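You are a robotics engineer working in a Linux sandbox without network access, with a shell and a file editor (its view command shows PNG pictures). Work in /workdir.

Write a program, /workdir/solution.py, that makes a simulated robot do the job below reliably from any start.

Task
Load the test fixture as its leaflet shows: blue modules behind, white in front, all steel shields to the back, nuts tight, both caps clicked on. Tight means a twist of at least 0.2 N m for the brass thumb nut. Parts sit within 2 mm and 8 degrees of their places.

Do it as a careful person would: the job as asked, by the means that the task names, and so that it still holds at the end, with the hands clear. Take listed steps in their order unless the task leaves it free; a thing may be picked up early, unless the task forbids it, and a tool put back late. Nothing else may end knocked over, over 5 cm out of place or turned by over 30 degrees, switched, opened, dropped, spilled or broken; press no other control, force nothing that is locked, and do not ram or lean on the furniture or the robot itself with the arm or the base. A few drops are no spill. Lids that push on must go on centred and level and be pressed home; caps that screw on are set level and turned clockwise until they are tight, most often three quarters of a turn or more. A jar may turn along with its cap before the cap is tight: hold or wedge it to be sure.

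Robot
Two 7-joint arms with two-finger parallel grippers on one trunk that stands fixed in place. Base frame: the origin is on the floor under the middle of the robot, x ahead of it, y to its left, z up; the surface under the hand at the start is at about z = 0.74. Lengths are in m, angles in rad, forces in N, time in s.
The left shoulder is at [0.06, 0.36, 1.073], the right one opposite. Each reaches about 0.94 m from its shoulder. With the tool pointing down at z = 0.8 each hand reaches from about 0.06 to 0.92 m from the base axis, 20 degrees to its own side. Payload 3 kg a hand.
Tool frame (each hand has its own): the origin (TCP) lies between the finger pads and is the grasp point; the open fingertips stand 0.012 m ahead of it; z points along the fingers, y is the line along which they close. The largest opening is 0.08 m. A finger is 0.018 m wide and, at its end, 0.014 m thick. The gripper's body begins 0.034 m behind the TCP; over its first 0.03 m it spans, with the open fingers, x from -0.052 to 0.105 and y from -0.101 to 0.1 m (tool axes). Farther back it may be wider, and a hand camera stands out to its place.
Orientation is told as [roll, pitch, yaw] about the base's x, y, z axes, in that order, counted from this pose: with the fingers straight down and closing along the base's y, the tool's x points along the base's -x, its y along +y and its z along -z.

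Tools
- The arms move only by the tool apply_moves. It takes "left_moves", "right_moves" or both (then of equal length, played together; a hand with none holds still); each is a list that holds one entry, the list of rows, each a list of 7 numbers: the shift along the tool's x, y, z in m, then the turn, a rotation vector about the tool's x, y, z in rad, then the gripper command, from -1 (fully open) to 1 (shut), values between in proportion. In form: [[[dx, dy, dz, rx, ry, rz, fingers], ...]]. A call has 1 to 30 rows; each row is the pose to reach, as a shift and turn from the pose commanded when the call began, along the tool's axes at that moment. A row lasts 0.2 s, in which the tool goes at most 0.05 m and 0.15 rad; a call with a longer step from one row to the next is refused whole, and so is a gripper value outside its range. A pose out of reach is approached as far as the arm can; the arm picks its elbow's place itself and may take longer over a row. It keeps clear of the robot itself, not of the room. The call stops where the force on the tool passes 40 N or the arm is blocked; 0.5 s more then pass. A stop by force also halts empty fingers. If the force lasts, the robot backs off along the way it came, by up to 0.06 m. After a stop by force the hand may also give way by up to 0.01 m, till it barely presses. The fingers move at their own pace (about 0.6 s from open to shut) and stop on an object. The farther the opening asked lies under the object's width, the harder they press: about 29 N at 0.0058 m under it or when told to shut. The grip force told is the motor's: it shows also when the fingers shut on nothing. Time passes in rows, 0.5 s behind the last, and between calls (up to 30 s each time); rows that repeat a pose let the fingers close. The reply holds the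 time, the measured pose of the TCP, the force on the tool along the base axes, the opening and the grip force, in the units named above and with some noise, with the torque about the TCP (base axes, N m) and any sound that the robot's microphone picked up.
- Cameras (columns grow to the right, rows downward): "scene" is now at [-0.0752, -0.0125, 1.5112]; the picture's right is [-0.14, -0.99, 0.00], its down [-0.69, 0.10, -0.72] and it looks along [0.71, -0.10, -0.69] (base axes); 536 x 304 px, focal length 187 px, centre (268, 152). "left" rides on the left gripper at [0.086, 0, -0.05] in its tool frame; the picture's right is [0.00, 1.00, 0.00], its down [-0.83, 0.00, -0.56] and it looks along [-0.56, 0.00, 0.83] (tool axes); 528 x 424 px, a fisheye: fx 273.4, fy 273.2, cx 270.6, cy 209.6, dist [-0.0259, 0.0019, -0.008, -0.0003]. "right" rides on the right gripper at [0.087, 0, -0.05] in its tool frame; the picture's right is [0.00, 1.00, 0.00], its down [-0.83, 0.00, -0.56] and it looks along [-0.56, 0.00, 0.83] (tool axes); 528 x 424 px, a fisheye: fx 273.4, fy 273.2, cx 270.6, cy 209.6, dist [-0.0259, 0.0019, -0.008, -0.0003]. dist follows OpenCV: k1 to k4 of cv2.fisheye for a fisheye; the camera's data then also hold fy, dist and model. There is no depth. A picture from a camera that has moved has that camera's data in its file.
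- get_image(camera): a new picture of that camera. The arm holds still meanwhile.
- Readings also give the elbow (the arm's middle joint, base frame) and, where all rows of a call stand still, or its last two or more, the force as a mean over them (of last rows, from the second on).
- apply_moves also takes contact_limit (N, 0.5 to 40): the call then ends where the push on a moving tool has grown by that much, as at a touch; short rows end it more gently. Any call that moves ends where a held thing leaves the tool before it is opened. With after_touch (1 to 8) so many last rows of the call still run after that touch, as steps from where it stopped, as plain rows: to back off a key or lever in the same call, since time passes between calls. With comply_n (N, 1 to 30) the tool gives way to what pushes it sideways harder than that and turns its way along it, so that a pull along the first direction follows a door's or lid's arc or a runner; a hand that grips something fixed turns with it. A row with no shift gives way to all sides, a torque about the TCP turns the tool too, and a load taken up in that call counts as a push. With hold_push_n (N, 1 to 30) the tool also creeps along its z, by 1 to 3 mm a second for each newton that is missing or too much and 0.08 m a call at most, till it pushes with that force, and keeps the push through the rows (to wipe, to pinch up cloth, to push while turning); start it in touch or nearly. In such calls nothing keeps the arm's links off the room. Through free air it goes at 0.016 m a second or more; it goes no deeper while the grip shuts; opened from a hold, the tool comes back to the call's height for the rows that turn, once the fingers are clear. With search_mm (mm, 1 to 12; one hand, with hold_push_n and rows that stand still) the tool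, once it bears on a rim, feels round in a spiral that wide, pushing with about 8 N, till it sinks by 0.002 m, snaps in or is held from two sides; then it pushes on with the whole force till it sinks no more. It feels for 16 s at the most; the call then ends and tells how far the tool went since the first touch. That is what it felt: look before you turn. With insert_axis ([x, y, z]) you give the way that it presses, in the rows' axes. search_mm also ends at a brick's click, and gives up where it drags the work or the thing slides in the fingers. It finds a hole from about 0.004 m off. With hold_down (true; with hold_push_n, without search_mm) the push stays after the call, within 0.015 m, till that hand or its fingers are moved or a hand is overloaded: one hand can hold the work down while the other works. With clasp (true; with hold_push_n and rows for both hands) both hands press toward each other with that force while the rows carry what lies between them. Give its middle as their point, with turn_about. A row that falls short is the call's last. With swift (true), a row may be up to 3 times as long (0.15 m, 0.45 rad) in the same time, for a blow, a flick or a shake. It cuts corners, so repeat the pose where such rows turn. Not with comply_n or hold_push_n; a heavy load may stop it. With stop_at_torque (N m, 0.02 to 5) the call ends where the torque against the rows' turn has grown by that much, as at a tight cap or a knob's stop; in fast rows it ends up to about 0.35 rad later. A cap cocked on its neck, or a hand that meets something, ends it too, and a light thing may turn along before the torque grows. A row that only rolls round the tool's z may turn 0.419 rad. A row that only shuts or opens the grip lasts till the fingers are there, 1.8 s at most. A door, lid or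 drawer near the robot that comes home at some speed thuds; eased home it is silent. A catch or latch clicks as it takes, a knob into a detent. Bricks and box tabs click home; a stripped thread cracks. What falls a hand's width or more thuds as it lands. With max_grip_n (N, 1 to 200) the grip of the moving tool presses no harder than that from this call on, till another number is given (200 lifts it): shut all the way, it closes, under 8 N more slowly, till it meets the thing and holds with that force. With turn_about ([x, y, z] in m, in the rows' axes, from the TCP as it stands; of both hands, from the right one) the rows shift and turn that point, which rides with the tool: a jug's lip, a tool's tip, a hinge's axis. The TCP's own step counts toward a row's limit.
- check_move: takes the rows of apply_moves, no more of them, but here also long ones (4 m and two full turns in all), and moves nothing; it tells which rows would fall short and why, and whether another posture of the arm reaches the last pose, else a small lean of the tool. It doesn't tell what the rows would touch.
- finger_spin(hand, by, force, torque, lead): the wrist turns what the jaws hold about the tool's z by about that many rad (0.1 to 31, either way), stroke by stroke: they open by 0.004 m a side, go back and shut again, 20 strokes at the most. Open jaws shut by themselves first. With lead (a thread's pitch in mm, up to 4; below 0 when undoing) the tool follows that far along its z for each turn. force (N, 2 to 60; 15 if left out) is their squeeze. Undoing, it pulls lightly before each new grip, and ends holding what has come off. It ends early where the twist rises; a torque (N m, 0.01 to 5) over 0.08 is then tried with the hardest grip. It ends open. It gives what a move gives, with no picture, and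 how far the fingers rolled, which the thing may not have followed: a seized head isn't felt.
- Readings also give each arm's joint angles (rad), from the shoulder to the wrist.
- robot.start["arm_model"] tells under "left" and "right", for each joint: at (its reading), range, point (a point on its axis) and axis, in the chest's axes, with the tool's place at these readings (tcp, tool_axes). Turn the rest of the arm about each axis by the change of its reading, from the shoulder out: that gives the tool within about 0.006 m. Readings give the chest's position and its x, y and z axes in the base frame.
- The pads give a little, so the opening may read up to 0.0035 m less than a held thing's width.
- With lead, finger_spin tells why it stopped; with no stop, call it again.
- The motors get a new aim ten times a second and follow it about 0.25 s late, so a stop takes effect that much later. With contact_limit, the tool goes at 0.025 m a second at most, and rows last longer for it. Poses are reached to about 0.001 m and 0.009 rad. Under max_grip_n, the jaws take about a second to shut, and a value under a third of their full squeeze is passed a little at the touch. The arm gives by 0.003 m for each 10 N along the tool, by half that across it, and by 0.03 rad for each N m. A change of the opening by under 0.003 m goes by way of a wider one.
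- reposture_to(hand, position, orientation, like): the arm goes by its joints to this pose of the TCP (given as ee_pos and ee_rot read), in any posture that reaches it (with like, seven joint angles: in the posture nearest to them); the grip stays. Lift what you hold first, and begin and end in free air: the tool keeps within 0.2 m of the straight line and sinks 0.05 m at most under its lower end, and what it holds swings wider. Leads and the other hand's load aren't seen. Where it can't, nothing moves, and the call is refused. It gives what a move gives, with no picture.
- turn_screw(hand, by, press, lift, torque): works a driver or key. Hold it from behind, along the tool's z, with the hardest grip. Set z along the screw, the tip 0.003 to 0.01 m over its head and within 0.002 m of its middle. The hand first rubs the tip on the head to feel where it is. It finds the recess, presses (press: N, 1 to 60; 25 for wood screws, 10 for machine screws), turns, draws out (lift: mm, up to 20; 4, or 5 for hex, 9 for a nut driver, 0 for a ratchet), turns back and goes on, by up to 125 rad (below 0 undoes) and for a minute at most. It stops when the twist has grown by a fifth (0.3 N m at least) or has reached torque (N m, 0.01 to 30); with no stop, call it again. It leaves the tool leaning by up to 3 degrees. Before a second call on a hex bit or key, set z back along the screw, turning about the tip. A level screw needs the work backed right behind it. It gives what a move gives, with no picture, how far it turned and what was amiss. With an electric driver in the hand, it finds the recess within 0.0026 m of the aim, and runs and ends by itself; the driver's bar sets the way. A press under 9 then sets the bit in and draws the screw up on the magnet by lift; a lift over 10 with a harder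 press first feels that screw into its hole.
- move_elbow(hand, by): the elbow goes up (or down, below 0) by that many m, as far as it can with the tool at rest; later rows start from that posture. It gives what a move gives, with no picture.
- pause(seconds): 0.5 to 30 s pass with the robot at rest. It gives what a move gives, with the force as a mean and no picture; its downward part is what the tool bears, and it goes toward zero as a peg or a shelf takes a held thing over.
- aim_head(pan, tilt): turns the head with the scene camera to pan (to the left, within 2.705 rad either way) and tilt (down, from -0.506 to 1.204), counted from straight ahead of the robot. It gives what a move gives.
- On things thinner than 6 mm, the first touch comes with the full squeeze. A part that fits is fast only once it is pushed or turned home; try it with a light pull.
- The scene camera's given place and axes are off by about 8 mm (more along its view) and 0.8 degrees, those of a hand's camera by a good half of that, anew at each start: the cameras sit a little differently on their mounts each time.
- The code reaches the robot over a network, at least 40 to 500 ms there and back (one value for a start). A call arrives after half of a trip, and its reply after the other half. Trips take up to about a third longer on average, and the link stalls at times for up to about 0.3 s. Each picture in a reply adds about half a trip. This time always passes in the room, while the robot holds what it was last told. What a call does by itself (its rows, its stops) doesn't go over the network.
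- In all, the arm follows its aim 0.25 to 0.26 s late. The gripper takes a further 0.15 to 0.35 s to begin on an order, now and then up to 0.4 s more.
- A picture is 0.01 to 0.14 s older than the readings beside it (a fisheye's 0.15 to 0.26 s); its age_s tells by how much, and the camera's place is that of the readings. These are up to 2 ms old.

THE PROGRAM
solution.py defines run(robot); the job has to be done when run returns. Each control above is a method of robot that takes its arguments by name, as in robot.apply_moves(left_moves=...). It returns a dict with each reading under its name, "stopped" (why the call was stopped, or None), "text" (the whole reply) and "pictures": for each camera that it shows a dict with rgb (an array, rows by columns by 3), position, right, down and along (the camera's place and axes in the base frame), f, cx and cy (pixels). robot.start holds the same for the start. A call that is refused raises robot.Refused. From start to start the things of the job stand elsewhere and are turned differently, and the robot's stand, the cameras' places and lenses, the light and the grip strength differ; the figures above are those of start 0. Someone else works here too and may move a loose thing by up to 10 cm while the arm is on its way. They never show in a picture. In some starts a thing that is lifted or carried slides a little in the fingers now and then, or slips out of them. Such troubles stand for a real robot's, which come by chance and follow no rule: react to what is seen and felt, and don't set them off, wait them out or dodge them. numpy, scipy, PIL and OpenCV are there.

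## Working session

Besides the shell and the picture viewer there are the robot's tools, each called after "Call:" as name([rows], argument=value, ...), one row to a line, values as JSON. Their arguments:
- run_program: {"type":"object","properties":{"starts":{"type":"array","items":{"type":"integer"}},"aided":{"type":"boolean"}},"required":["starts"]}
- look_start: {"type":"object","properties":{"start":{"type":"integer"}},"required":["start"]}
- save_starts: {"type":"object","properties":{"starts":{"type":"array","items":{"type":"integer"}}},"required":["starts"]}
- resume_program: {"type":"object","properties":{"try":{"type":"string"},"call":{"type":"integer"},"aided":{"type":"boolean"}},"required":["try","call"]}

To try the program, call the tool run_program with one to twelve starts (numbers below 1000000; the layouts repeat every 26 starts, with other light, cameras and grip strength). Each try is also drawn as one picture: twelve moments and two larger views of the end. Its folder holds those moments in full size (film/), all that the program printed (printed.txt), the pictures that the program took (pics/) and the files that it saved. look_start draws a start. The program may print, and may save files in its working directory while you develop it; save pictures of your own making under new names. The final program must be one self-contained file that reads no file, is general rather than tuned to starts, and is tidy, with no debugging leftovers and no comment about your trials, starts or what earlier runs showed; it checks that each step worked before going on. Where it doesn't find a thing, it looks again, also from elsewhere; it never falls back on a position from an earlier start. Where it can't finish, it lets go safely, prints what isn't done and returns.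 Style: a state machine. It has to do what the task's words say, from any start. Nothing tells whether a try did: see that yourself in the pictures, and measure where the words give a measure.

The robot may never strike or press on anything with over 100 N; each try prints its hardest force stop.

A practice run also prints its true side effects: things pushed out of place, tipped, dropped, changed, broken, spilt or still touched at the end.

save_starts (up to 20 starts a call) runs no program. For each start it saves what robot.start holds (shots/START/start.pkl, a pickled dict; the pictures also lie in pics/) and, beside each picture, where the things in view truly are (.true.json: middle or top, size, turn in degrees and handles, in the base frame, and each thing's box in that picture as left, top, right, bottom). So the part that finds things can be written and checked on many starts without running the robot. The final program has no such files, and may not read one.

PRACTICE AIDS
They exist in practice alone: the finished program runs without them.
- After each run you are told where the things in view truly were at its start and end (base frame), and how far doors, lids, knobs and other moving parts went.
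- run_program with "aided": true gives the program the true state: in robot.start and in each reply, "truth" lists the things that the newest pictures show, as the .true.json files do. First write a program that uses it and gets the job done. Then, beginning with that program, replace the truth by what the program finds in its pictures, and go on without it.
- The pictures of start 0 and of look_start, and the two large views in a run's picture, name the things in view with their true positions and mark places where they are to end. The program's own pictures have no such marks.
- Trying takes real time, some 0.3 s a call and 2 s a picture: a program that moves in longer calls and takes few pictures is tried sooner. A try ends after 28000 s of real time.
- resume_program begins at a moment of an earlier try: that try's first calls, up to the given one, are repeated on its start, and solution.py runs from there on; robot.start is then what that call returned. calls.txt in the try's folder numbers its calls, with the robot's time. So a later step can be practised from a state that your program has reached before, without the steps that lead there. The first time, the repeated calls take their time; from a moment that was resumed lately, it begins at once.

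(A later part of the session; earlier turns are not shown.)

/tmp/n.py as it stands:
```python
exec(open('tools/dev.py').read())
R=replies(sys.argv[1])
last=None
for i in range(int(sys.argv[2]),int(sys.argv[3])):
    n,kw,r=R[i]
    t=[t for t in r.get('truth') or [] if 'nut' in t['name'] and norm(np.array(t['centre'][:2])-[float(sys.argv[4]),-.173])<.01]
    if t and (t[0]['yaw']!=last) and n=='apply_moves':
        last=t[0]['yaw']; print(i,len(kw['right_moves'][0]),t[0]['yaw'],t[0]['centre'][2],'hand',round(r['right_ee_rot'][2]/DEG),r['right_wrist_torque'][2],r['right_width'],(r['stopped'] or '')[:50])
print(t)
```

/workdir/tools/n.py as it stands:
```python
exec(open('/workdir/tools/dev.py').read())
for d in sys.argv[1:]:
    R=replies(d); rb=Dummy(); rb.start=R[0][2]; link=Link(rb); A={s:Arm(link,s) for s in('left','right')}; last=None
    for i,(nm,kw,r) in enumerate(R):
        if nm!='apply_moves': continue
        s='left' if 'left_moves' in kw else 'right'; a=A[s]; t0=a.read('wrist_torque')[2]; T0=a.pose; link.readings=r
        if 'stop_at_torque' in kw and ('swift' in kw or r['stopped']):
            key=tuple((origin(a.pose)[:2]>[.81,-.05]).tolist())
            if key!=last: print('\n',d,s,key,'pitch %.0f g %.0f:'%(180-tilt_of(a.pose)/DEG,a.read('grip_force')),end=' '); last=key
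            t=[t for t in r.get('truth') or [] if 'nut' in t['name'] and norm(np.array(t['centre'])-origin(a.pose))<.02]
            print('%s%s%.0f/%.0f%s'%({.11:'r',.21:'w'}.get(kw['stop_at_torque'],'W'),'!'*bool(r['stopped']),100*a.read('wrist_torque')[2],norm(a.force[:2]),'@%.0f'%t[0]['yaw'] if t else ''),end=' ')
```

```bash
cd /workdir && cat src/7_job.py
```

```text
# ------------------------------------------------------------------------------------------- the job

NOTHING = np.zeros((0, 3))
CAP_SEAT, NUT_SEAT = 1.3 * MM, 27 * MM          # over the plate
NUT_TRAVEL = 6 * MM                             # from the top of the thread down to the seat
SURE, POSSIBLE = .62, .36                       # resemblances


class Part:
    """A part, with its pose as last seen."""

    def __init__(self, kind, T):
        self.kind, self.pose = kind, T


class Place:
    """Where a part belongs on the fixture. A module's place moves with its nest bar, which has some play."""

    def __init__(self, name, kind, position, nest=None):
        self.name, self.kind, self.position, self.nest = f'{name} {kind.name}', kind, np.array(position), nest
        self.part = None
        self.fast = not kind.is_round      # nuts and caps have yet to be made fast
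        self.fastenings = 0
        self.done = False
        self.attempts, self.tried = 0, []

    def goal(self, fixture):
        if self.nest:
            return self.nest.part.pose @ pose(self.position - self.nest.position)
        return fixture @ pose(self.position)


def leaflet_steps():
    rows = (('back', BACK_ROW), ('front', FRONT_ROW))
    nests = [Place(row, NEST, (x, 0, 0)) for row, x in rows]
    return (nests
            + [Place(f'no. {number}', kind, nest.position + (0, y, 8 * MM), nest)
               for kind, nest in zip((BLUE, WHITE), nests) for number, y in enumerate(POCKETS_Y, 1)]
            + [Place(row, CONTACT, (x, 0, 17 * MM)) for row, x in rows]
            + [Place(f'{row} {side}', NUT, (x, y, NUT_SEAT)) for row, x in rows for side, y in (('right', -STUD_Y), ('left', STUD_Y))]
            + [Place('left', RED, (0, TERMINAL_Y, CAP_SEAT)), Place('right', YELLOW, (0, -TERMINAL_Y, CAP_SEAT))])


class Job:
    """The state machine. Each state is a method that returns the next one."""
    MAX_ATTEMPTS = 24

    def __init__(self, robot):
        self.link = Link(robot)
        self.arms = [Arm(self.link, 'left'), Arm(self.link, 'right')]      # the first is at work, the other waits
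        self.places = leaflet_steps()
        self.fixture, self.inset, self.furniture, self.parts = None, None, [], []
        self.first_views, self.calibrated, self.reviewed = [], False, False
        self.place, self.part, self.carry = self.places[0], None, None
        self.holding, self.in_hand, self.doubted, self.disturbed = False, None, False, False

    def run(self):
        state = self.begin
        while state:
            try:
                state = state()
            except (Trouble, self.link.robot.Refused) as trouble:
                print(f'{self.place.name}: {trouble}')
                self.place.attempts += 1
                state = self.recover if self.place.attempts < self.MAX_ATTEMPTS else self.finish
            except CannotFinish as reason:
                print(f'Cannot go on: {reason}')
                state = self.finish

    # --- what is known

    @property
    def arm(self):
        return self.arms[0]

    def other_parts(self):
        return [(part.kind.shape, part.pose) for part in self.parts if part is not self.part]

    def seated_parts(self):
        return [place.part for place in self.places if place.part]

    def known(self):
        """All that a picture may show and that is not the part in question."""
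        return [(MARKINGS, self.fixture)] + [thing for thing in self.furniture if thing[0] is LEAFLET] + self.other_parts()

    def relief(self, with_part=False):
        if self.fixture is None:
            return Relief(TABLE_Z, [])
        part = [(self.part.kind.shape, self.part.pose)] if with_part and self.part and not self.holding else []
        return Relief(origin(self.fixture)[2] - PLATE_HEIGHT, [(FIXTURE, self.fixture)] + self.furniture + self.other_parts() + part)

    # --- moving and looking

    def travel(self, arm, goal, rest=4, exactly=True):
        carrying = self.holding and arm is self.arm
        load = apply(inv(self.carry.grasp), self.part.kind.cloud) if carrying else NOTHING
        poses = route(arm, goal, self.relief(with_part=True), load)
        stopped = arm.follow(poses + poses[-1:] + arm.way(poses[-1], goal, .02) + [goal] * rest)
        if self.holding:
            self.check_hold(stopped)
        if stopped and (exactly or stopped != arm.FELL_SHORT):
            raise Trouble(f'the {arm.side} arm stopped: {stopped}')

    def use(self, arm):
        """Makes room for this arm by sending the other one home."""
        self.arms.sort(key=lambda other: other is not arm)
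        self.send_home(self.arms[1])

    def send_home(self, arm):
        if norm(origin(arm.aim) - origin(arm.home)) > .03:
            self.travel(arm, arm.home, rest=2)
            if abs(arm.read('joint angles')[2]) > .6:
                arm.unwind()

    def picture_from(self, arm, T):
        self.travel(arm, T, exactly=False)
        return arm.picture()

    def look_at_part(self, avoid=NOTHING):
        kind = self.part.kind
        target, distance = apply(self.part.pose, kind.middle), .18 if kind.is_bar else .125
        arm, pair = viewpoints(self.arms, target, distance, self.relief(with_part=True), avoid)
        self.use(arm)
        return [self.picture_from(arm, T) for T in pair]

    def overview(self):
        """Pictures of the whole table, from a little elsewhere each time."""
        views, offset = [], RANDOM.uniform(-.02, .02, 3) * (self.place.attempts > 0)
        for arm in list(self.arms):
            self.use(arm)
            arm.opening = arm.FULL_OPENING
            own = [self.picture_from(arm, tool_pose(offset + (x, arm.sign * y - .03, .96)))
                   for x, y in ((.66, .36), (.8, .34), (.76, .1), (.66, .08))]
            arm.balance = colour_balance(own)
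            views += own
        return views

    def check_hold(self, stopped):
        if (stopped and 'left the tool' in stopped) or self.arm.width < 4 * MM:
            self.holding = False
            self.part.pose = self.arm.pose @ inv(self.carry.grasp)
            cloud = apply(self.part.pose, self.part.kind.cloud)
            self.part.pose = shifted(self.part.pose, min(0, self.relief().support(cloud) - cloud[:, 2].min()) * Z)
            raise Trouble('the part slipped out of the fingers')

    def lower(self, goal, push, step=2 * MM):
        """Goes straight down towards the goal, gently; tells how far over it the tool stays."""
        over = shifted(goal, (origin(self.arm.aim) - origin(goal)) * Z)
        stopped = self.arm.follow([over] + self.arm.way(over, goal, step) + [goal], free=False, contact_limit=push)
        if self.holding:
            self.check_hold(stopped)
        return (origin(self.arm.pose) - origin(goal))[2]

    def reach_round(self, goal):
        if self.lower(goal, push=5, step=3.5 * MM) > 2.5 * MM:
            raise Trouble('the fingers met something on the way down')

    def withdraw(self):
        self.arm.move(shifted(self.arm.aim, .03 * Z), step=.01, free=False)

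    def heard_click(self):
        """Whether the last sound of a cap was that of going on."""
        sounds = [sound for sound in self.link.sounds if any(word in sound for word in ('snap', 'click', 'pop'))]
        return bool(sounds) and 'pop' not in sounds[-1]

    def let_go(self):
        self.part.pose = self.arm.pose @ inv(self.carry.grasp)
        self.holding = False
        self.arm.grip(self.carry.opening)
        self.withdraw()

    # --- states: getting to know the table

    def begin(self):
        for arm in self.arms:
            arm.unwind()
        return self.locate

    def locate(self):
        views = self.overview()
        self.fixture, self.inset = find_fixture(views), find_table(views)
        self.furniture = find_furniture(views, self.fixture, self.inset)
        self.first_views = views
        return self.calibrate

    def calibrate(self):
        views, target, relief = [], apply(self.fixture, 12 * MM * X), self.relief()
        for arm in list(self.arms):
            self.use(arm)
            for distance, heading, pitch in ((.15, 45, 0), (.17, 0, 22), (.13, -5, 5), (.16, -45, 25), (.16, -100, 15),
                                             (.14, -170, 0), (.14, -170, -25)):
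                T = arm.viewpoint(target, distance, arm.sign * heading * DEG, pitch * DEG)
                if arm.reaches(T) and relief.depth(apply(T, PALM), True) < -.03:
                    views.append(self.picture_from(arm, T))
        views += [view for view in self.first_views if view.sees(target)]
        self.fixture, quality = calibrate(self.fixture, views, self.arms)
        if quality < .5:
            raise Trouble('the pictures of the fixture do not agree')
        self.calibrated = True
        return self.survey

    def survey(self):
        views = self.overview()
        self.parts = [part for part in self.parts if part is self.part or part in self.seated_parts()]
        self.part, self.disturbed, self.inset = None, False, find_table(views)
        self.furniture = find_furniture(views, self.fixture, self.inset)
        places, relief = Relief.CELLS[::2, ::2][self.inset[::2, ::2] > 4 * MM], self.relief()
        for fallen, kind in itertools.product((False, True), (NEST, CONTACT, BLUE, NUT, WHITE, RED, YELLOW)):
            missing = sum(place.kind is kind for place in self.places) - sum(part.kind is kind for part in self.parts)
            if missing:
                sightings = find_parts(kind, views, places, relief, self.known(), missing, fallen)
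                self.parts += [Part(kind, T) for match, T in sightings if match > (.25 if fallen else .45)]
        return self.choose

    # --- states: one part after the other

    def choose(self):
        waiting = [place for place in self.places if not place.done]
        if not waiting:
            return self.finish
        self.place = waiting[0]
        if self.place.kind is CONTACT and not self.reviewed:
            return self.review
        self.part = self.place.part
        if self.part:
            return self.check
        parts = [part for part in self.parts if part.kind is self.place.kind and part not in self.seated_parts()]
        if not parts:
            self.place.attempts += 5
            raise Trouble('the part is not in sight')
        self.part = min(parts, key=lambda part: norm(origin(part.pose) - origin(self.fixture)) - 10 * origin(part.pose)[2])
        return self.inspect

    def review(self):
        """Has all modules checked once more before the contact bars cover them."""
        self.reviewed = True
        for place in self.places:
            place.done &= not place.nest
        return self.choose

    def inspect(self):
        kind, believed, known, relief = self.part.kind, self.part.pose, self.known(), self.relief()
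        views = self.look_at_part()
        T = level_pose(kind, believed, views, relief, known)
        sightings = [(resemblance(kind, T, views, known), T)]
        places = Relief.CELLS[::2, ::2][self.inset[::2, ::2] > 4 * MM]
        places = places[norm(places - origin(believed)[:2]) < (.2 if kind.is_bar else .11)]
        for fallen in (False, True):
            if max(match for match, _ in sightings) < SURE:
                sightings += find_parts(kind, views, places, relief, known, 1, fallen)
        match, T = max(sightings, key=first_item)
        if match < POSSIBLE:
            self.parts.remove(self.part)
            self.part = None
            raise Trouble('the part is not where it was')
        self.part.pose = T
        self.place.attempts += .5
        moved = norm(apply(T, kind.middle) - apply(believed, kind.middle))
        self.doubted &= moved < 1.5 * MM
        if moved > .025:
            self.disturbed = True
            raise Trouble('the part lies elsewhere than it did')
        return self.plan

    def plan(self):
        kind, goal = self.part.kind, self.place.goal(self.fixture)
        planner = Planner(self.arms, self.relief(), self.inset, kind, self.part.pose, self.place.tried)
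        if tilt_of(self.part.pose) > 45 * DEG:
            self.carry = planner.right()
        else:
            self.carry = planner.bring(shifted(goal, NUT_TRAVEL * Z * (kind is NUT)))
        if not self.carry:
            self.place.attempts += 3
            raise Trouble('no hand can take the part where it lies')
        return self.pick

    def pick(self):
        carry, kind, T = self.carry, self.part.kind, self.part.pose
        self.use(carry.arm)
        self.arm.opening = carry.opening
        self.travel(self.arm, shifted(T @ carry.grasp, .024 * Z))
        view = self.arm.picture()
        seen = fit(kind.shape, T, [view], freedom(2, 2), self.known())
        pixels_off = norm(view.project(origin(seen)) - view.project(origin(T)))
        if not self.doubted and (pixels_off > 5 or resemblance(kind, seen, [view], self.known()) < POSSIBLE):
            self.doubted = True
            raise Trouble('the part seems to have been moved')
        self.doubted = False
        self.reach_round(T @ carry.grasp)
        self.arm.grip(0)
        if abs(self.arm.width - carry.width) > (3 * MM if tilt_of(T) < 45 * DEG else .7 * carry.width):
            raise Trouble('the fingers did not close on the part as planned')
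        offset = origin(inv(carry.grasp) @ inv(T) @ self.arm.pose)
        carry.grasp = carry.grasp @ pose(offset * [1, 0, 1])
        self.holding = True
        if carry.final and not kind.is_bar:
            self.in_hand = self.arm.picture()
        return self.transport

    def transport(self):
        kind, over = self.part.kind, self.carry.target @ self.carry.grasp
        if not self.carry.final:
            self.travel(self.arm, shifted(over, 12 * MM * Z), rest=2)
            return self.set_down
        self.travel(self.arm, shifted(over, (kind.entry + (17 * MM if kind.is_bar else 5 * MM)) * Z))
        return self.align if kind.is_bar else self.check_grasp

    def set_down(self):
        self.lower(self.carry.target @ self.carry.grasp, push=6)
        self.let_go()
        self.carry = None
        return self.inspect

    def check_grasp(self):
        slid = slide_between(self.in_hand, self.arm.picture(), self.part.kind, inv(self.carry.grasp), self.other_parts())
        if slid > 3.5 + 2 * len(self.place.tried):
            raise Trouble('the part has slid in the fingers')
        return self.insert

    def align(self):
        """Measures how the bar hangs in the hand, with the other hand's camera at its far end."""
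        kind, believed = self.part.kind, self.arm.pose @ inv(self.carry.grasp)
        ends = apply(believed, np.outer([-1, 1], STUD_Y * Y) + kind.middle)
        far_end = ends[norm(ends - origin(self.arm.pose)).argmax()]
        other, pair = viewpoints(self.arms[1:], far_end, .14, self.relief(), apply(self.arm.pose, PALM))
        views = [self.picture_from(other, U) for U in pair]
        self.send_home(other)
        views.append(self.arm.picture())
        self.check_hold(None)
        T = hanging_pose(kind, believed, self.arm.pose, views)
        match = resemblance(kind, T, views, ())
        self.carry.grasp = inv(T) @ self.arm.pose
        tool = self.carry.target @ self.carry.grasp
        if match < POSSIBLE or not (self.arm.reaches(tool, 2 * MM) and self.relief().admits(shifted(tool, 2 * MM * Z), self.carry.opening)):
            raise Trouble('the bar has slid in the fingers')
        self.carry.rounds += 1
        swung = norm(apply(T, kind.corners) - apply(believed, kind.corners)).max()
        return self.transport if swung > 9 * MM and self.carry.rounds < 3 else self.insert

    def insert(self):
        """Lowers the part into its place. Where it catches, the next try goes where it has not been yet."""
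        kind, tool = self.part.kind, self.carry.target @ self.carry.grasp
        offsets = grid(np.linspace(-2, 2, 11), np.linspace(-2, 2, 11), [0]).reshape(-1, 3) * MM
        promise = np.exp(-(norm(offsets) / (1.6 * MM)) ** 2)
        self.link.sounds.clear()
        for _ in range(1 if kind.is_bar else 6):
            aim = shifted(tool, offsets[promise.argmax()])
            self.check_hold(self.arm.move(shifted(aim, kind.entry * Z), step=.006, rest=4))
            short = self.lower(shifted(aim, -kind.press * Z), kind.push) - kind.press
            if kind.slack < short < kind.entry / 2:
                short = self.lower(shifted(aim, -kind.press * Z), 1.5 * kind.push) - kind.press
            if short < kind.slack:
                self.let_go()
                self.place.part, self.part.pose = self.part, self.carry.target
                self.place.fast = self.heard_click() if kind in (RED, YELLOW) else kind is not NUT
                return self.check
            promise *= 1 - .9 * np.exp(-(norm((offsets + origin(tool) - origin(self.arm.pose))[:, :2]) / MM) ** 2)
        if kind.is_bar and self.carry.rounds < 4:
            return self.transport
        raise Trouble('the part does not go in')

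    def check(self):
        """Looks whether the part sits in its place; if it seems not to, also from elsewhere."""
        place, kind, views = self.place, self.part.kind, []
        for _ in range(2):
            views += self.look_at_part(avoid=np.array([view.eye for view in views]).reshape(-1, 3))
            if place.nest:
                nest = place.nest.part
                nest.pose = fit(NEST.shape, nest.pose, views, freedom(.4, .4, yaw=.1), self.known())
            goal = place.goal(self.fixture)
            match, T = max((seated_pose(kind, shifted(goal, rise * Z), views, self.known())
                            for rise in ((0, NUT_TRAVEL / 2, NUT_TRAVEL) if kind.is_round else (0,))), key=first_item)
            beside, over = kind.misfit(T, goal)
            if match > POSSIBLE and beside < 2.8 * MM and over < (11 * MM if kind.is_round else 2.2 * MM):
                self.part.pose = T if kind.is_round else flat_pose(apply(T, kind.middle), goal[2, 3], T)
                place.fast &= over < 2.5 * MM
                return self.tick_off if place.fast or place.fastenings == 2 else self.fasten
        place.part = None
        raise Trouble('the part does not sit in its place')

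    def fasten(self):
        self.place.fast = self.tighten_nut() if self.part.kind is NUT else self.press_cap()
        self.place.fastenings += 1
        self.withdraw()
        return self.check

    def tighten_nut(self):
        arm, stroke = nut_stroke(self.arms, origin(self.place.goal(self.fixture)), self.relief())
        self.use(arm)
        arm.opening = Spanner.OPENING
        self.travel(arm, shifted(stroke[0], .022 * Z))
        self.reach_round(stroke[0])
        return Spanner(arm, stroke).tighten()

    def press_cap(self):
        """Presses the cap home with the tips of the shut fingers."""
        top = self.part.kind.bounds[1, 2] + FINGERS[:, 2].max()
        tool = tool_pose(apply(self.place.goal(self.fixture), top * Z))
        self.use(self.arm if self.arm.reaches(tool) else self.arms[1])
        self.arm.opening = 0
        self.travel(self.arm, shifted(tool, .02 * Z))
        self.lower(shifted(tool, -(7.5 + 2.5 * self.place.fastenings) * MM * Z), push=25)
        return self.heard_click()

    def tick_off(self):
        self.place.done, self.carry = True, None
        return self.choose

    # --- states: when something went wrong, and the end

    def recover(self):
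        if self.holding:
            self.put_back()
        elif self.arm.opening == 0:
            self.arm.grip(max(self.arm.width + 10 * MM, 20 * MM))
        if self.carry:
            self.place.tried.append(self.carry)
            self.carry = None
        if not self.calibrated:
            return self.locate
        if self.disturbed or not self.part:
            return self.survey
        return self.check if self.place.part else self.inspect

    def put_back(self):
        tool = self.part.pose @ self.carry.grasp
        self.travel(self.arm, shifted(tool, 12 * MM * Z), rest=2)
        self.lower(tool, push=6)
        self.let_go()

    def finish(self):
        for step in (lambda: self.holding and self.put_back(), lambda: self.arm.grip(self.arm.width + 10 * MM),
                     lambda: self.send_home(self.arms[1]), lambda: self.send_home(self.arm)):
            try:
                step()
            except (Trouble, self.link.robot.Refused) as trouble:
                print(f'While clearing the hands: {trouble}')
        waiting = [place.name for place in self.places if not (place.done and place.fast)]
        print(f'Not done: {", ".join(waiting)}.' if waiting else 'The fixture is loaded.')


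def run(robot):
    Job(robot).run()
```

```bash
cd /workdir && cat src/6_plan.py; python3 tools/n.py 033_start51 033_start44 033_start56 | cut -c1-1500
```

```text
# ------------------------------------------------------------------------------------------- planning

class Carry:
    """One arm takes a part with one grasp to a target: its place in the fixture (final) or a free spot."""

    def __init__(self, arm, grasp, target, final):
        self.arm, self.target, self.final = arm, target, final
        self.grasp, self.width, self.opening = grasp['tool'], grasp['width'], grasp['opening']
        self.rounds = 0        # how often a bar has been lined up


class Planner:
    """Chooses the next carry for a part that lies at start. The relief holds everything else."""
    MAX_LEAN = 47 * DEG

    def __init__(self, arms, relief, inset, kind, start, tried):
        self.arms, self.relief, self.inset, self.kind, self.start = arms, relief, inset, kind, start
        self.tried = tried        # carries that failed; grasps like theirs cost more
        self.room = ndimage.distance_transform_edt(relief.heights < relief.table + 1 * MM) * Relief.CELL

    def costs(self, tools, grasps):
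        """What each arm's use of each tool pose costs, in one row; infinite where it can't be used."""
        costs = np.full((len(self.arms), len(tools)), np.inf)
        reach = np.array([arm.reaches(tools) for arm in self.arms]) & (tools[:, 2, 2] < -np.cos(self.MAX_LEAN))
        usable = np.flatnonzero(reach.any(0))
        usable = usable[self.relief.admits(tools[usable], grasps['opening'][usable])]
        tools, grasps = tools[usable], grasps[usable]
        cramped = self.relief.depth(apply(tools, fingers_at(grasps['opening'])) + 5 * MM * Z, True) > 0
        for row, arm in enumerate(self.arms):
            strain = .4 * np.exp(-abs(arm.slack(tools)) / .01) + .2 * (arm.twist(tools) / arm.TWIST_RANGE) ** 2
            worn = sum(.15 * np.exp(-((grasps['tool'] - carry.grasp) ** 2 @ [10, 10, 10, 2000]).sum(1))
                       for carry in self.tried if carry.arm is arm)
            costs[row, usable] = np.where(reach[row, usable], grasps['cost'] + strain + .3 * cramped + worn, np.inf)
        return costs.ravel()

    def free_poses(self, lying, towards):
        """Poses on the bare table for the part as it lies there, those least out of the way first."""
        spots = np.insert(Relief.CELLS[::17, ::17][self.inset[::17, ::17] > .05], 2, self.relief.table, 1)
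        spots = spots[np.argsort(norm(spots - origin(self.start)) + norm(spots - towards))]
        poses = (shifted(turns(range(0, 360, 30)), spots[:, None]) @ lying).reshape(-1, 4, 4)
        cells = Relief.index(apply(poses, self.kind.cloud))
        return poses[(self.room[cells].min(1) > (.012 if self.kind.is_bar else .024)) & (self.inset[cells].min(1) > .04)]

    def bring(self, goal):
        """The first carry of the cheapest chain of up to three that ends at the goal."""
        grasps, ends = self.kind.grasps, goal @ self.kind.seatings
        first = self.costs(self.start @ grasps['tool'], grasps)
        last = np.array([self.costs(T @ grasps['tool'], grasps) for T in ends])
        last[:, ~np.tile(grasps['seats'], len(self.arms))] = np.inf
        if self.kind.is_bar:      # the other hand's camera has to get at the bar's free end
            sides = (origin(ends[:, None] @ grasps['tool']) - origin(goal))[..., 1]
            last[np.hstack([arm.sign * sides < 0 for arm in self.arms])] = np.inf
        spots, between, onward = self.free_poses(np.eye(4), origin(goal)), last[:0], last
        detours = 1.4 + np.arange(len(spots)) / 1000 - .1 * spots[:, :3, 0] @ (self.start[:3, 0] + goal[:3, 0])
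        while (first + onward).min() > 3.5 + len(between) / 150 and len(between) < min(len(spots), 600):
            between = np.r_[between, [self.costs(T @ grasps['tool'], grasps) for T in spots[len(between):][:75]]]
            for _ in range(2):
                from_spot = (between + onward.min(0)).min(1) + detours[:len(between)]
                onward = np.r_[last, between + from_spot[:, None]]
        if not np.isfinite(first + onward).any():
            return None
        target, arm, grasp = np.unravel_index((first + onward).argmin(), (len(onward), len(self.arms), len(grasps)))
        return Carry(self.arms[arm], grasps[grasp], np.r_[ends, spots][target], target < len(ends))

    def right(self):
        """A carry that sets a tipped part down so that it falls the right way up, or one side nearer to that."""
        kind, body = self.kind, apply(self.start, self.kind.corners)
        heading = heading_of(self.start[:3, :3] @ kind.rolls_about) + (0 if kind.is_bar else 90 * DEG)
        ground = pose([*body.mean(0)[:2], max(body[:, 2].min(), self.relief.support(body))], heading * Z)
        _, width, height = np.ptp(apply(inv(ground), body), axis=0) / MM
        headings = range(0, 360, 30 if kind.is_round and tilt_of(self.start) > 150 * DEG else 180)
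        grasps = np.array([grasp for floor, cost in ((max(2, height / 2 - 9), 0), (max(4.4, height / 2 - 3), .6))
                           for grasp in grasps_at(0, 0, floor, headings, width, cost=cost)], GRASP)
        grasps['tool'] = inv(self.start) @ ground @ grasps['tool']
        first = self.costs(self.start @ grasps['tool'], grasps)
        options = []
        for index, pitch, roll in itertools.product(np.flatnonzero(np.isfinite(first)), range(-45, 31, 15),
                                                    (-42, -28, 28, 42) if kind.is_bar else (0,)):
            grasp, tool = grasps[index % len(grasps)], tool_pose(0 * Z, 0., pitch * DEG, roll * DEG)
            lying = tool @ inv(grasp['tool'])
            foot = apply(lying, kind.corners)[:, 2].min()
            drop = max(0, foot + 3 * MM - apply(tool, np.r_[fingers_at(grasp['opening']), PALM])[:, 2].min())
            cost = first[index] + RANDOM.uniform(0, .2) + tilt_of(lying) / (10 * DEG) + drop / .025
            options.append((cost, index, shifted(lying, (drop - foot) * Z)))
        for _, index, lying in sorted(options, key=first_item)[:40]:
            arm, grasp = divmod(index, len(grasps))
            targets = self.free_poses(lying, self.arms[arm].shoulder + .6 * X)[:900]
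            costs = self.costs(targets @ grasps[grasp]['tool'], grasps[[grasp] * len(targets)]).reshape(len(self.arms), -1)[arm]
            if np.isfinite(costs).any():
                return Carry(self.arms[arm], grasps[grasp], targets[(costs + np.arange(len(costs)) / 1000).argmin()], False)
        return None


def route(arm, goal, relief, load):
    """Poses that go straight up, pass over everything with the load (points in the tool's frame) and end over the goal.

    Where that would lead high up or out of reach, they bow towards the robot.
    """
    straight, options = np.array([arm.aim] + arm.way(arm.aim, goal, step=.013)), []
    hand = np.r_[fingers_at(arm.width), fingers_at(arm.opening), PALM]
    sag = np.outer(np.r_[np.zeros(len(hand)), .06 * norm(load)], Z)
    for bow in np.linspace(0, .25, 6):
        poses = shifted(straight, -np.outer(bow * np.sin(np.linspace(0, np.pi, len(straight))), X))
        points = apply(poses, np.r_[hand, load]) - sag
        rise = np.maximum(relief.depth(points, True) + 12 * MM, relief.table + 28 * MM - points[..., 2].min(1))
        needed = ndimage.maximum_filter1d(poses[:, 2, 3] + np.maximum(rise, 0), 7)
        poses[:, 2, 3] = np.minimum(np.maximum.accumulate(needed), np.maximum.accumulate(needed[::-1])[::-1])
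        overreach = max(0, -arm.slack(poses).min())
        options.append((rise.max() + 20 * overreach + bow / 2, poses, rise[0] > 0))
        if overreach < 2 * MM and rise.max() < .12:
            break
    _, poses, starts_low = min(options, key=first_item)
    lift = arm.way(arm.aim, poses[0], .012 if len(load) else .025) if starts_low else []
    return lift + list(poses[:-1:3]) + [poses[-1]]


def viewpoints(arms, target, distance, relief, avoid):
    """An arm and two poses side by side from which it sees the target well, its hand clear of the points to avoid."""
    options = []
    for arm, heading, pitch, farther in itertools.product(arms, range(0, 360, 30), (-12, 0, 12, 24), (0, .025, .05, .09)):
        T = arm.viewpoint(target, distance + farther, heading * DEG, pitch * DEG)
        pair = shifted(T, np.outer([-.36, .36], T[:3, 1]) * distance)
        if arm.reaches(pair, .015).all():
            cost = (.5 * (arm is not arms[0]) + .2 * abs(arm.twist(T) - arm.twist(arm.aim)) + abs(pitch) / 40 + farther / .08)
            options.append((cost, arm, sorted(pair, key=lambda U: norm(origin(U) - origin(arm.aim)))))
    for _, arm, pair in sorted(options, key=first_item):
        points = apply(np.array(pair), np.r_[fingers_at(arm.FULL_OPENING), PALM]).reshape(-1, 3)
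        if relief.depth(points, True) < -12 * MM and (norm(points[::3, None] - avoid[::3]) > .085).all():
            return arm, pair
    raise Trouble('no camera gets near enough')


def nut_stroke(arms, seat, relief):
    """An arm and the longest run of poses, 3 degrees apart, in which it turns a nut clockwise down onto its seat."""
    options = []
    for arm, pitch in itertools.product(arms, np.array([0, 6, 12, 16, 20, 23]) * DEG):
        tool = tool_pose(-5 * MM * np.tan(pitch) * X, 0., pitch)
        tool = shifted(tool, (4 * MM - apply(tool, FINGERS)[:, 2].min()) * Z)
        poses = shifted(turns(arm.twist(shifted(tool, seat)) / DEG + np.arange(140, -141, -3)) @ tool, seat)
        runs, count = ndimage.label(arm.reaches(poses) & (relief.depth(apply(poses, PALM), True) < -5 * MM))
        options += [((runs == run).sum() - 25 * pitch, arm, poses[runs == run]) for run in range(1, count + 1)]
    if not options:
        raise CannotFinish('a stud is out of reach')
    return max(options, key=first_item)[1:]


class Spanner:
    """Turns a nut with the fingers, stroke by stroke. The open fingers stand round the nut at the stroke's start."""
    OPENING = 36 * MM
    SNUG, TIGHT = .11, .21      # N m

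    def __init__(self, arm, stroke):
        self.arm, self.stroke, self.turns = arm, list(stroke), 0.

    def turn(self, poses, torque, **options):
        """One stroke and back; tells whether the twist reached the torque."""
        self.arm.grip(0)
        if not 21 * MM < self.arm.width < 29 * MM:
            raise Trouble('the fingers do not find the nut')
        stopped = self.arm.follow(poses, free=False, stop_at_torque=torque, **options)
        reached = np.argmax([T[:3, 1] @ self.arm.pose[:3, 1] for T in self.stroke])
        self.turns += max(reached, 15) * 3 / 360
        self.arm.grip(self.OPENING)
        hindered = self.arm.follow(self.stroke[reached::-5] + self.stroke[:1] * 3)
        if hindered:
            raise Trouble(f'the hand stopped as it turned back: {hindered}')
        return bool(stopped) and 'torque' in stopped

    def run_down(self):
        return self.turn(self.stroke[5::5] + self.stroke[-1:], self.SNUG)

    def wrench(self, torque):
        """A short, brisk stroke: in that the fingers bear more twist before they slip round the nut."""
        return self.turn(self.stroke[8:33:8], torque, swift=True)

    def tighten(self):
        """Runs the nut down, tightens it and adds a margin; tells whether the twist was felt to be enough."""
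        while self.turns < 10:
            if (self.run_down() or self.turns > 7.5) and self.wrench(self.TIGHT):
                for _ in range(6):
                    if self.wrench(2 * self.TIGHT):
                        break
                return True
        return False

 033_start51 left (True, True) pitch 23 g 22: r!14/2@-110 w4/5@-112 r!-3/4@-112 w5/3@-114 r!0/1@-114 w9/1@-117 r!-1/1@-117 w7/2@-118 w3/2@-120 r!21/3@-121 w-1/2@-122 r!15/1@-122 w10/2@-122 w7/2@-123 r!-3/1@-123 w-10/5@-124 r!-13/1@-124 w7/3@-124 r!5/2@-124 w-10/3@-125 r!8/2@-125 w16/1@-125 r!5/1@-125 w6/3@-125 r!16/0@-125 w15/3@-126 r!-1/2@-126 w21/1@-126 r!-15/2@-126 w16/0@-126 r!-2/3@-126 w12/2@-126 r!7/3@-126 w6/3@-127 r!-4/1@-127 w!17/1@-127 r!-10/4@-127 w!14/1@-128 r!-2/1@-128 w25/3@-128 r!2/4@-128 w7/3@-128 r!-10/4@-128 w15/2@-129 r!24/2@-129 w21/3@-129 w6/4@-129 r!17/1@-129 w9/3@-129 r!-10/1@-129 w19/4@-129 r!27/0@-129 w5/3@-129 w-1/3@-129 
 033_start51 right (True, False) pitch 16 g 22: r!-3/2 w!6/5 W15/5 W15/6 W16/1 W24/3 W22/3 W25/4 
 033_start44 left (True, True) pitch 23 g 21: r!8/2@-105 w-6/2@-109 r!17/1@-110 w4/2@-110 r!27/1@-111 w!18/5@-110 W-7/1@-111 W-19/2@-112 W-5/1@-113 W-4/3@-113 W5/3@-113 W3/2@-114 
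 033_start44 right (True, False) pitch 16 g 21: r!4/4 w!8/3 W-3/5 W-8/2 W-5/8 W0/3 W3/2 W-1/2 
 033_start56 left (True, True) pitch 23 g 22: r!-4/3@-94 w7/2@-98 r!-12/3@-98 w!21/1@-98 r!3/3@-99 w-6/4@-99 r!5/0@-99 w0/3@-100 r!-9/1@-100 w12/5@-101 r!5/2@-101 w-28/3@-102 w-12/1@-103 r!-2/5@-103 w-11/1@-103 w-8/1@-104 r!10/4@-104 w-16/3@-105 r!9/1@-105 w0/2@-105 r!12/1@-105 w5/0@-106 r!8/2@-106 w-1/3@-106 r!-6/5@-106 w-10/2@-107 r!10/1@-107 w3/2@-107 r!7/2@-108 w3/2@-108 r!5/0@-108 w!33/7@-108 W-8/3@-109 W2/2@-109 W-4/2@-110 W-3/5@-110 W2/3@-110 W!31/2@-110 
```

```bash
cd /workdir && cat src/4_kinds.py; cat tools/drops.py
```

```text
# ------------------------------------------------------------------------------------------- the parts and their grasps

def finger_points():
    """Points on the outside of both fingers with the gripper shut, and the way that each opens."""
    tip = fill_boxes(np.array([[(-9, 0, 12), (9, 13, 12)]]) * MM, 4.6 * MM)[::2]
    back = np.array([(x, y, z) for x in (-9, -3, 3, 9) for y, z in ((17, -4), (21, -14), (26, -26))]) * MM
    finger = np.r_[tip, back]
    return np.r_[finger, finger * [1, -1, 1]], np.repeat([Y, -Y], len(finger), 0)


def palm_points():
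    """Points on the gripper's body, its camera and the wrist."""
    boxes = np.array([[(-20, -100, -60), (20, 100, -35)], [(30, -13, -80), (112, 13, -50)]]) * MM
    wrist = np.array([(*p, z) for p in circle(48)[::2] for z in (-110, -160)]) * MM
    return np.r_[fill_boxes(boxes * [1, 1, .5], 16 * MM) * [1, 1, 2], wrist]


(FINGERS, FINGER_WAYS), PALM = finger_points(), palm_points()
GRASP = np.dtype([('tool', float, (4, 4)), ('width', float), ('opening', float), ('cost', float), ('seats', bool)])


def fingers_at(opening):
    return FINGERS + FINGER_WAYS * np.asarray(opening)[..., None, None] / 2


def grasps_at(x, y, floor, headings, width, play=11, cost=0., seats=(), roll=0):
    """Grasps of a part at every pitch, the fingertips down to floor (mm and degrees, in the part's frame).

    seats: the pitches, either way, at which the part can go into the fixture.
    """
    grasps = []
    for heading, pitch in itertools.product(headings, range(-45, 31, 5)):
        T = tool_pose((x * MM, y * MM, 0), heading * DEG, pitch * DEG, roll * DEG)
        T = shifted(T, -8 * MM * np.sin(roll * DEG) * turns(heading)[:3, 1])
        T = shifted(T, (floor * MM - apply(T, fingers_at((width + play) * MM))[:, 2].min()) * Z)
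        grasps.append((T, width * MM, (width + play) * MM, cost + .3 * (pitch / 45) ** 2, abs(pitch) in seats))
    return grasps


def module_grasps():
    return (grasps_at(0, 0, 1.8, (0, 180), 14.4, seats=(20, 25, 30)) + grasps_at(0, 0, 4, (0, 180), 14.4, cost=.5)
            + grasps_at(0, 0, 1.8, (90, 270), 26, 10, .3) + grasps_at(0, 0, 4.4, (90, 270), 26, 8, .7))


def nut_grasps():
    around = range(0, 360, 20)
    return grasps_at(0, 0, 2.5, around, 25, 14, seats=range(26)) + grasps_at(0, 0, 8, around, 25, 9, .6)


def cap_grasps():
    around = range(0, 360, 20)
    return grasps_at(0, 0, 7, around, 17.2, 14, seats=(0, 5, 10)) + grasps_at(0, 0, 15.5, around, 17.2, 9, .6)


def nest_grasps():
    grasps = []
    for side in (-1, 1):
        grasps += grasps_at(0, side * STUD_Y / MM, 9.5, (0, 180), 24, 12, seats=range(31))
        for x in (-10, 10):
            grasps += grasps_at(x, side * STUD_Y / MM, 9.5, (0, 180), 24, 12, .6)
    for y in (-57, -19, 19, 57):
        grasps += grasps_at(0, y, 1.8, (90, 270), 34, 12, abs(y) / 40)
    return grasps


def contact_grasps():
    grasps = []
    for side, y, roll in itertools.product((-1, 1), (19, 57, 95), (-10, 0, 10)):
        grasps += grasps_at(0, side * y, 1.6, (90, 270), 15.6, 11, y / 500 + abs(roll) / 40, range(16), roll)
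    return grasps


def ring_around(points, gap):
    """Points round the outline of others, at their middle height."""
    low, high = points.min(0), points.max(0)
    ring = np.c_[circle(8) / abs(circle(8)).max(1, keepdims=True), np.zeros(len(circle(8)))]
    return (low + high) / 2 + ring * ((high - low) / 2 + gap)


class Kind:
    """A sort of part.

    seatings: the turns, in degrees, with which it fits its place. It goes in from entry mm over its place,
    aimed press mm under it, with a push of at most so many N, and may be let go within slack mm of it.
    """

    def __init__(self, name, colour, shape, grasps, seatings, entry, press, push, slack=1.6):
        self.name, self.colour, self.shape = name, colour, shape
        self.entry, self.press, self.push, self.slack = entry * MM, press * MM, push, slack * MM
        self.grasps, self.seatings = np.array(grasps, GRASP), turns(seatings)
        self.bounds = np.array([shape.boxes[:, 0].min(0), shape.boxes[:, 1].max(0)])
        self.middle, self.corners = self.bounds.mean(0), fill_boxes([self.bounds], 1.)
        self.cloud = fill_boxes([self.bounds], 10 * MM)
        self.is_bar, self.is_round = self.bounds[1, 1] > .1, len(seatings) > 2
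        self.rolls_about = Y if self.is_bar else X
        rolled = [pose(turn=angle * DEG * self.rolls_about) for angle in range(0, 360 if len(seatings) == 1 else 270, 90)]
        self.rests = [shifted(T, -np.r_[apply(T, self.middle)[:2], apply(T, np.r_[self.corners, [0 * Z]])[:, 2].min()])
                      for T in rolled]

    def signs(self, rest):
        """Colours to be expected (weight over 0) or not at points in and round the part as it lies on this side."""
        body = apply(rest, self.corners)
        if self.name == 'contact bar':
            ends = apply(rest, grid([-5, 5], [-130, -112, -103, 103, 112, 130], [8]).reshape(-1, 3) * MM)
            board = apply(rest, grid([0], np.linspace(-90, 90, 10), [8]).reshape(-1, 3) * MM)
            return [('brass', ends, 1.), ('brass', ring_around(body, 7 * MM), -.6), ('table', board, -.3)]
        reach = (self.bounds[1] - self.middle - 2.5 * MM) * [1, 1, .8]
        if self.is_round:
            core = np.c_[circle(1), np.tile([-1, 1], 6)]
        else:
            core = grid([-1, 1], np.linspace(-1, 1, 14), [0]) if self.is_bar else grid([-1, -.3, .3, 1], [-1, 1], [-1, 1])
        core = apply(rest, self.middle + reach * core.reshape(-1, 3))
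        return [(self.colour, core, 1.), (self.colour, ring_around(body, 7 * MM)[::1 if self.is_bar else 2], -.6)]

    def turned_like(self, T, goal):
        """Of the poses in which the part looks just as in T, the one nearest to the goal."""
        return max(T @ self.seatings, key=lambda U: U[:3, 0] @ goal[:3, 0])

    def misfit(self, T, goal):
        """How far the part's corners at most lie beside and over their places at the goal."""
        offsets = apply(self.turned_like(T, goal), self.corners) - apply(goal, self.corners)
        return norm(offsets.mean(0)[:2]) if self.is_round else norm(offsets[:, :2]).max(), offsets[:, 2].max()


ANY_WAY = range(0, 360, 10)
NEST = Kind('nest bar', 'pale', nest_shape(), nest_grasps(), (0, 180), entry=45, press=1, push=18, slack=6)
CONTACT = Kind('contact bar', 'brass', contact_shape(), contact_grasps(), (0, 180), entry=28, press=1.5, push=15, slack=4)
BLUE = Kind('blue module', 'blue', module_shape('blue'), module_grasps(), (0,), entry=6, press=.8, push=5)
WHITE = Kind('white module', 'pale', module_shape('pale'), module_grasps(), (0,), entry=6, press=.8, push=5)
NUT = Kind('thumb nut', 'brass', nut_shape(), nut_grasps(), ANY_WAY, entry=11, press=.5, push=7)
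RED = Kind('red cap', 'red', cap_shape('red'), cap_grasps(), ANY_WAY, entry=16, press=1.5, push=4, slack=2.5)
YELLOW = Kind('yellow cap', 'yellow', cap_shape('yellow'), cap_grasps(), ANY_WAY, entry=16, press=1.5, push=4, slack=2.5)

# ---- practice: a short job with deliberate drops
_steps = leaflet_steps
def leaflet_steps():
    P = _steps(); keep = ['back nest bar', 'front nest bar', 'no. 3 blue module', 'no. 4 blue module', 'no. 2 white module', 'back contact bar', 'back left thumb nut', 'left red cap']
    if not DROP: keep = ['back nest bar', 'back contact bar', 'back left thumb nut', 'back right thumb nut', 'left red cap', 'right yellow cap']
    return sorted([p for p in P if p.name in keep], key=lambda p: keep.index(p.name))
_transport, _choose, _run2 = Job.transport, Job.choose, run
def choose(j):
    j.reviewed = True; r = _choose(j)
    if j.place.kind is NUT and not j.place.part and not j.place.attempts:
        j.part = max([p for p in j.parts if p.kind is NUT and p not in j.seated_parts()], key=lambda p: p.pose[1, 3])
    return r
def transport(j):
    if not DROP or getattr(j.place, 'dropped', 0) or j.place.name == 'back nest bar' or not (j.carry.final or RND.random() < .3): return _transport(j)
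    j.place.dropped = 1; kind = j.part.kind
    poses = route(j.arm, shifted(j.carry.target @ j.carry.grasp, (kind.entry + .012) * Z), j.relief(), apply(inv(j.carry.grasp), kind.cloud))
    k = max(2, int(len(poses) * RND.uniform(.3, 1.))); j.arm.follow(poses[:k]); tip = RND.random() < .4
    if tip:
        T = shifted(j.arm.aim, .03 * Z); U = T @ pose(turn=(X * 50 if kind is CONTACT else Y * 55) * DEG)
        if j.arm.slack(U) > 0 and j.relief().depth(apply(U, PALM), True) < -.01: j.arm.follow([T, U, U])
        else: tip = False
    j.arm.opening = j.carry.opening; j.arm.follow([j.arm.aim] * 3 + ([] if tip else poses[k:k + 2])); j.arm.grip(0)
    print('DROP', j.place.name, 'tip' * tip, origin(j.arm.pose) * 1e3)
    j.check_hold('left the tool')
Job.transport, Job.choose = transport, choose
def run(robot):
    global DROP, RND
    sig = [round(x, 3) for x in robot.start['pictures']['scene']['position']]
    DROP = sig not in NODROP; RND = np.random.default_rng(int(abs(sum(robot.start['pictures']['scene']['position'])) * 1e5))
    _run2(robot)
```

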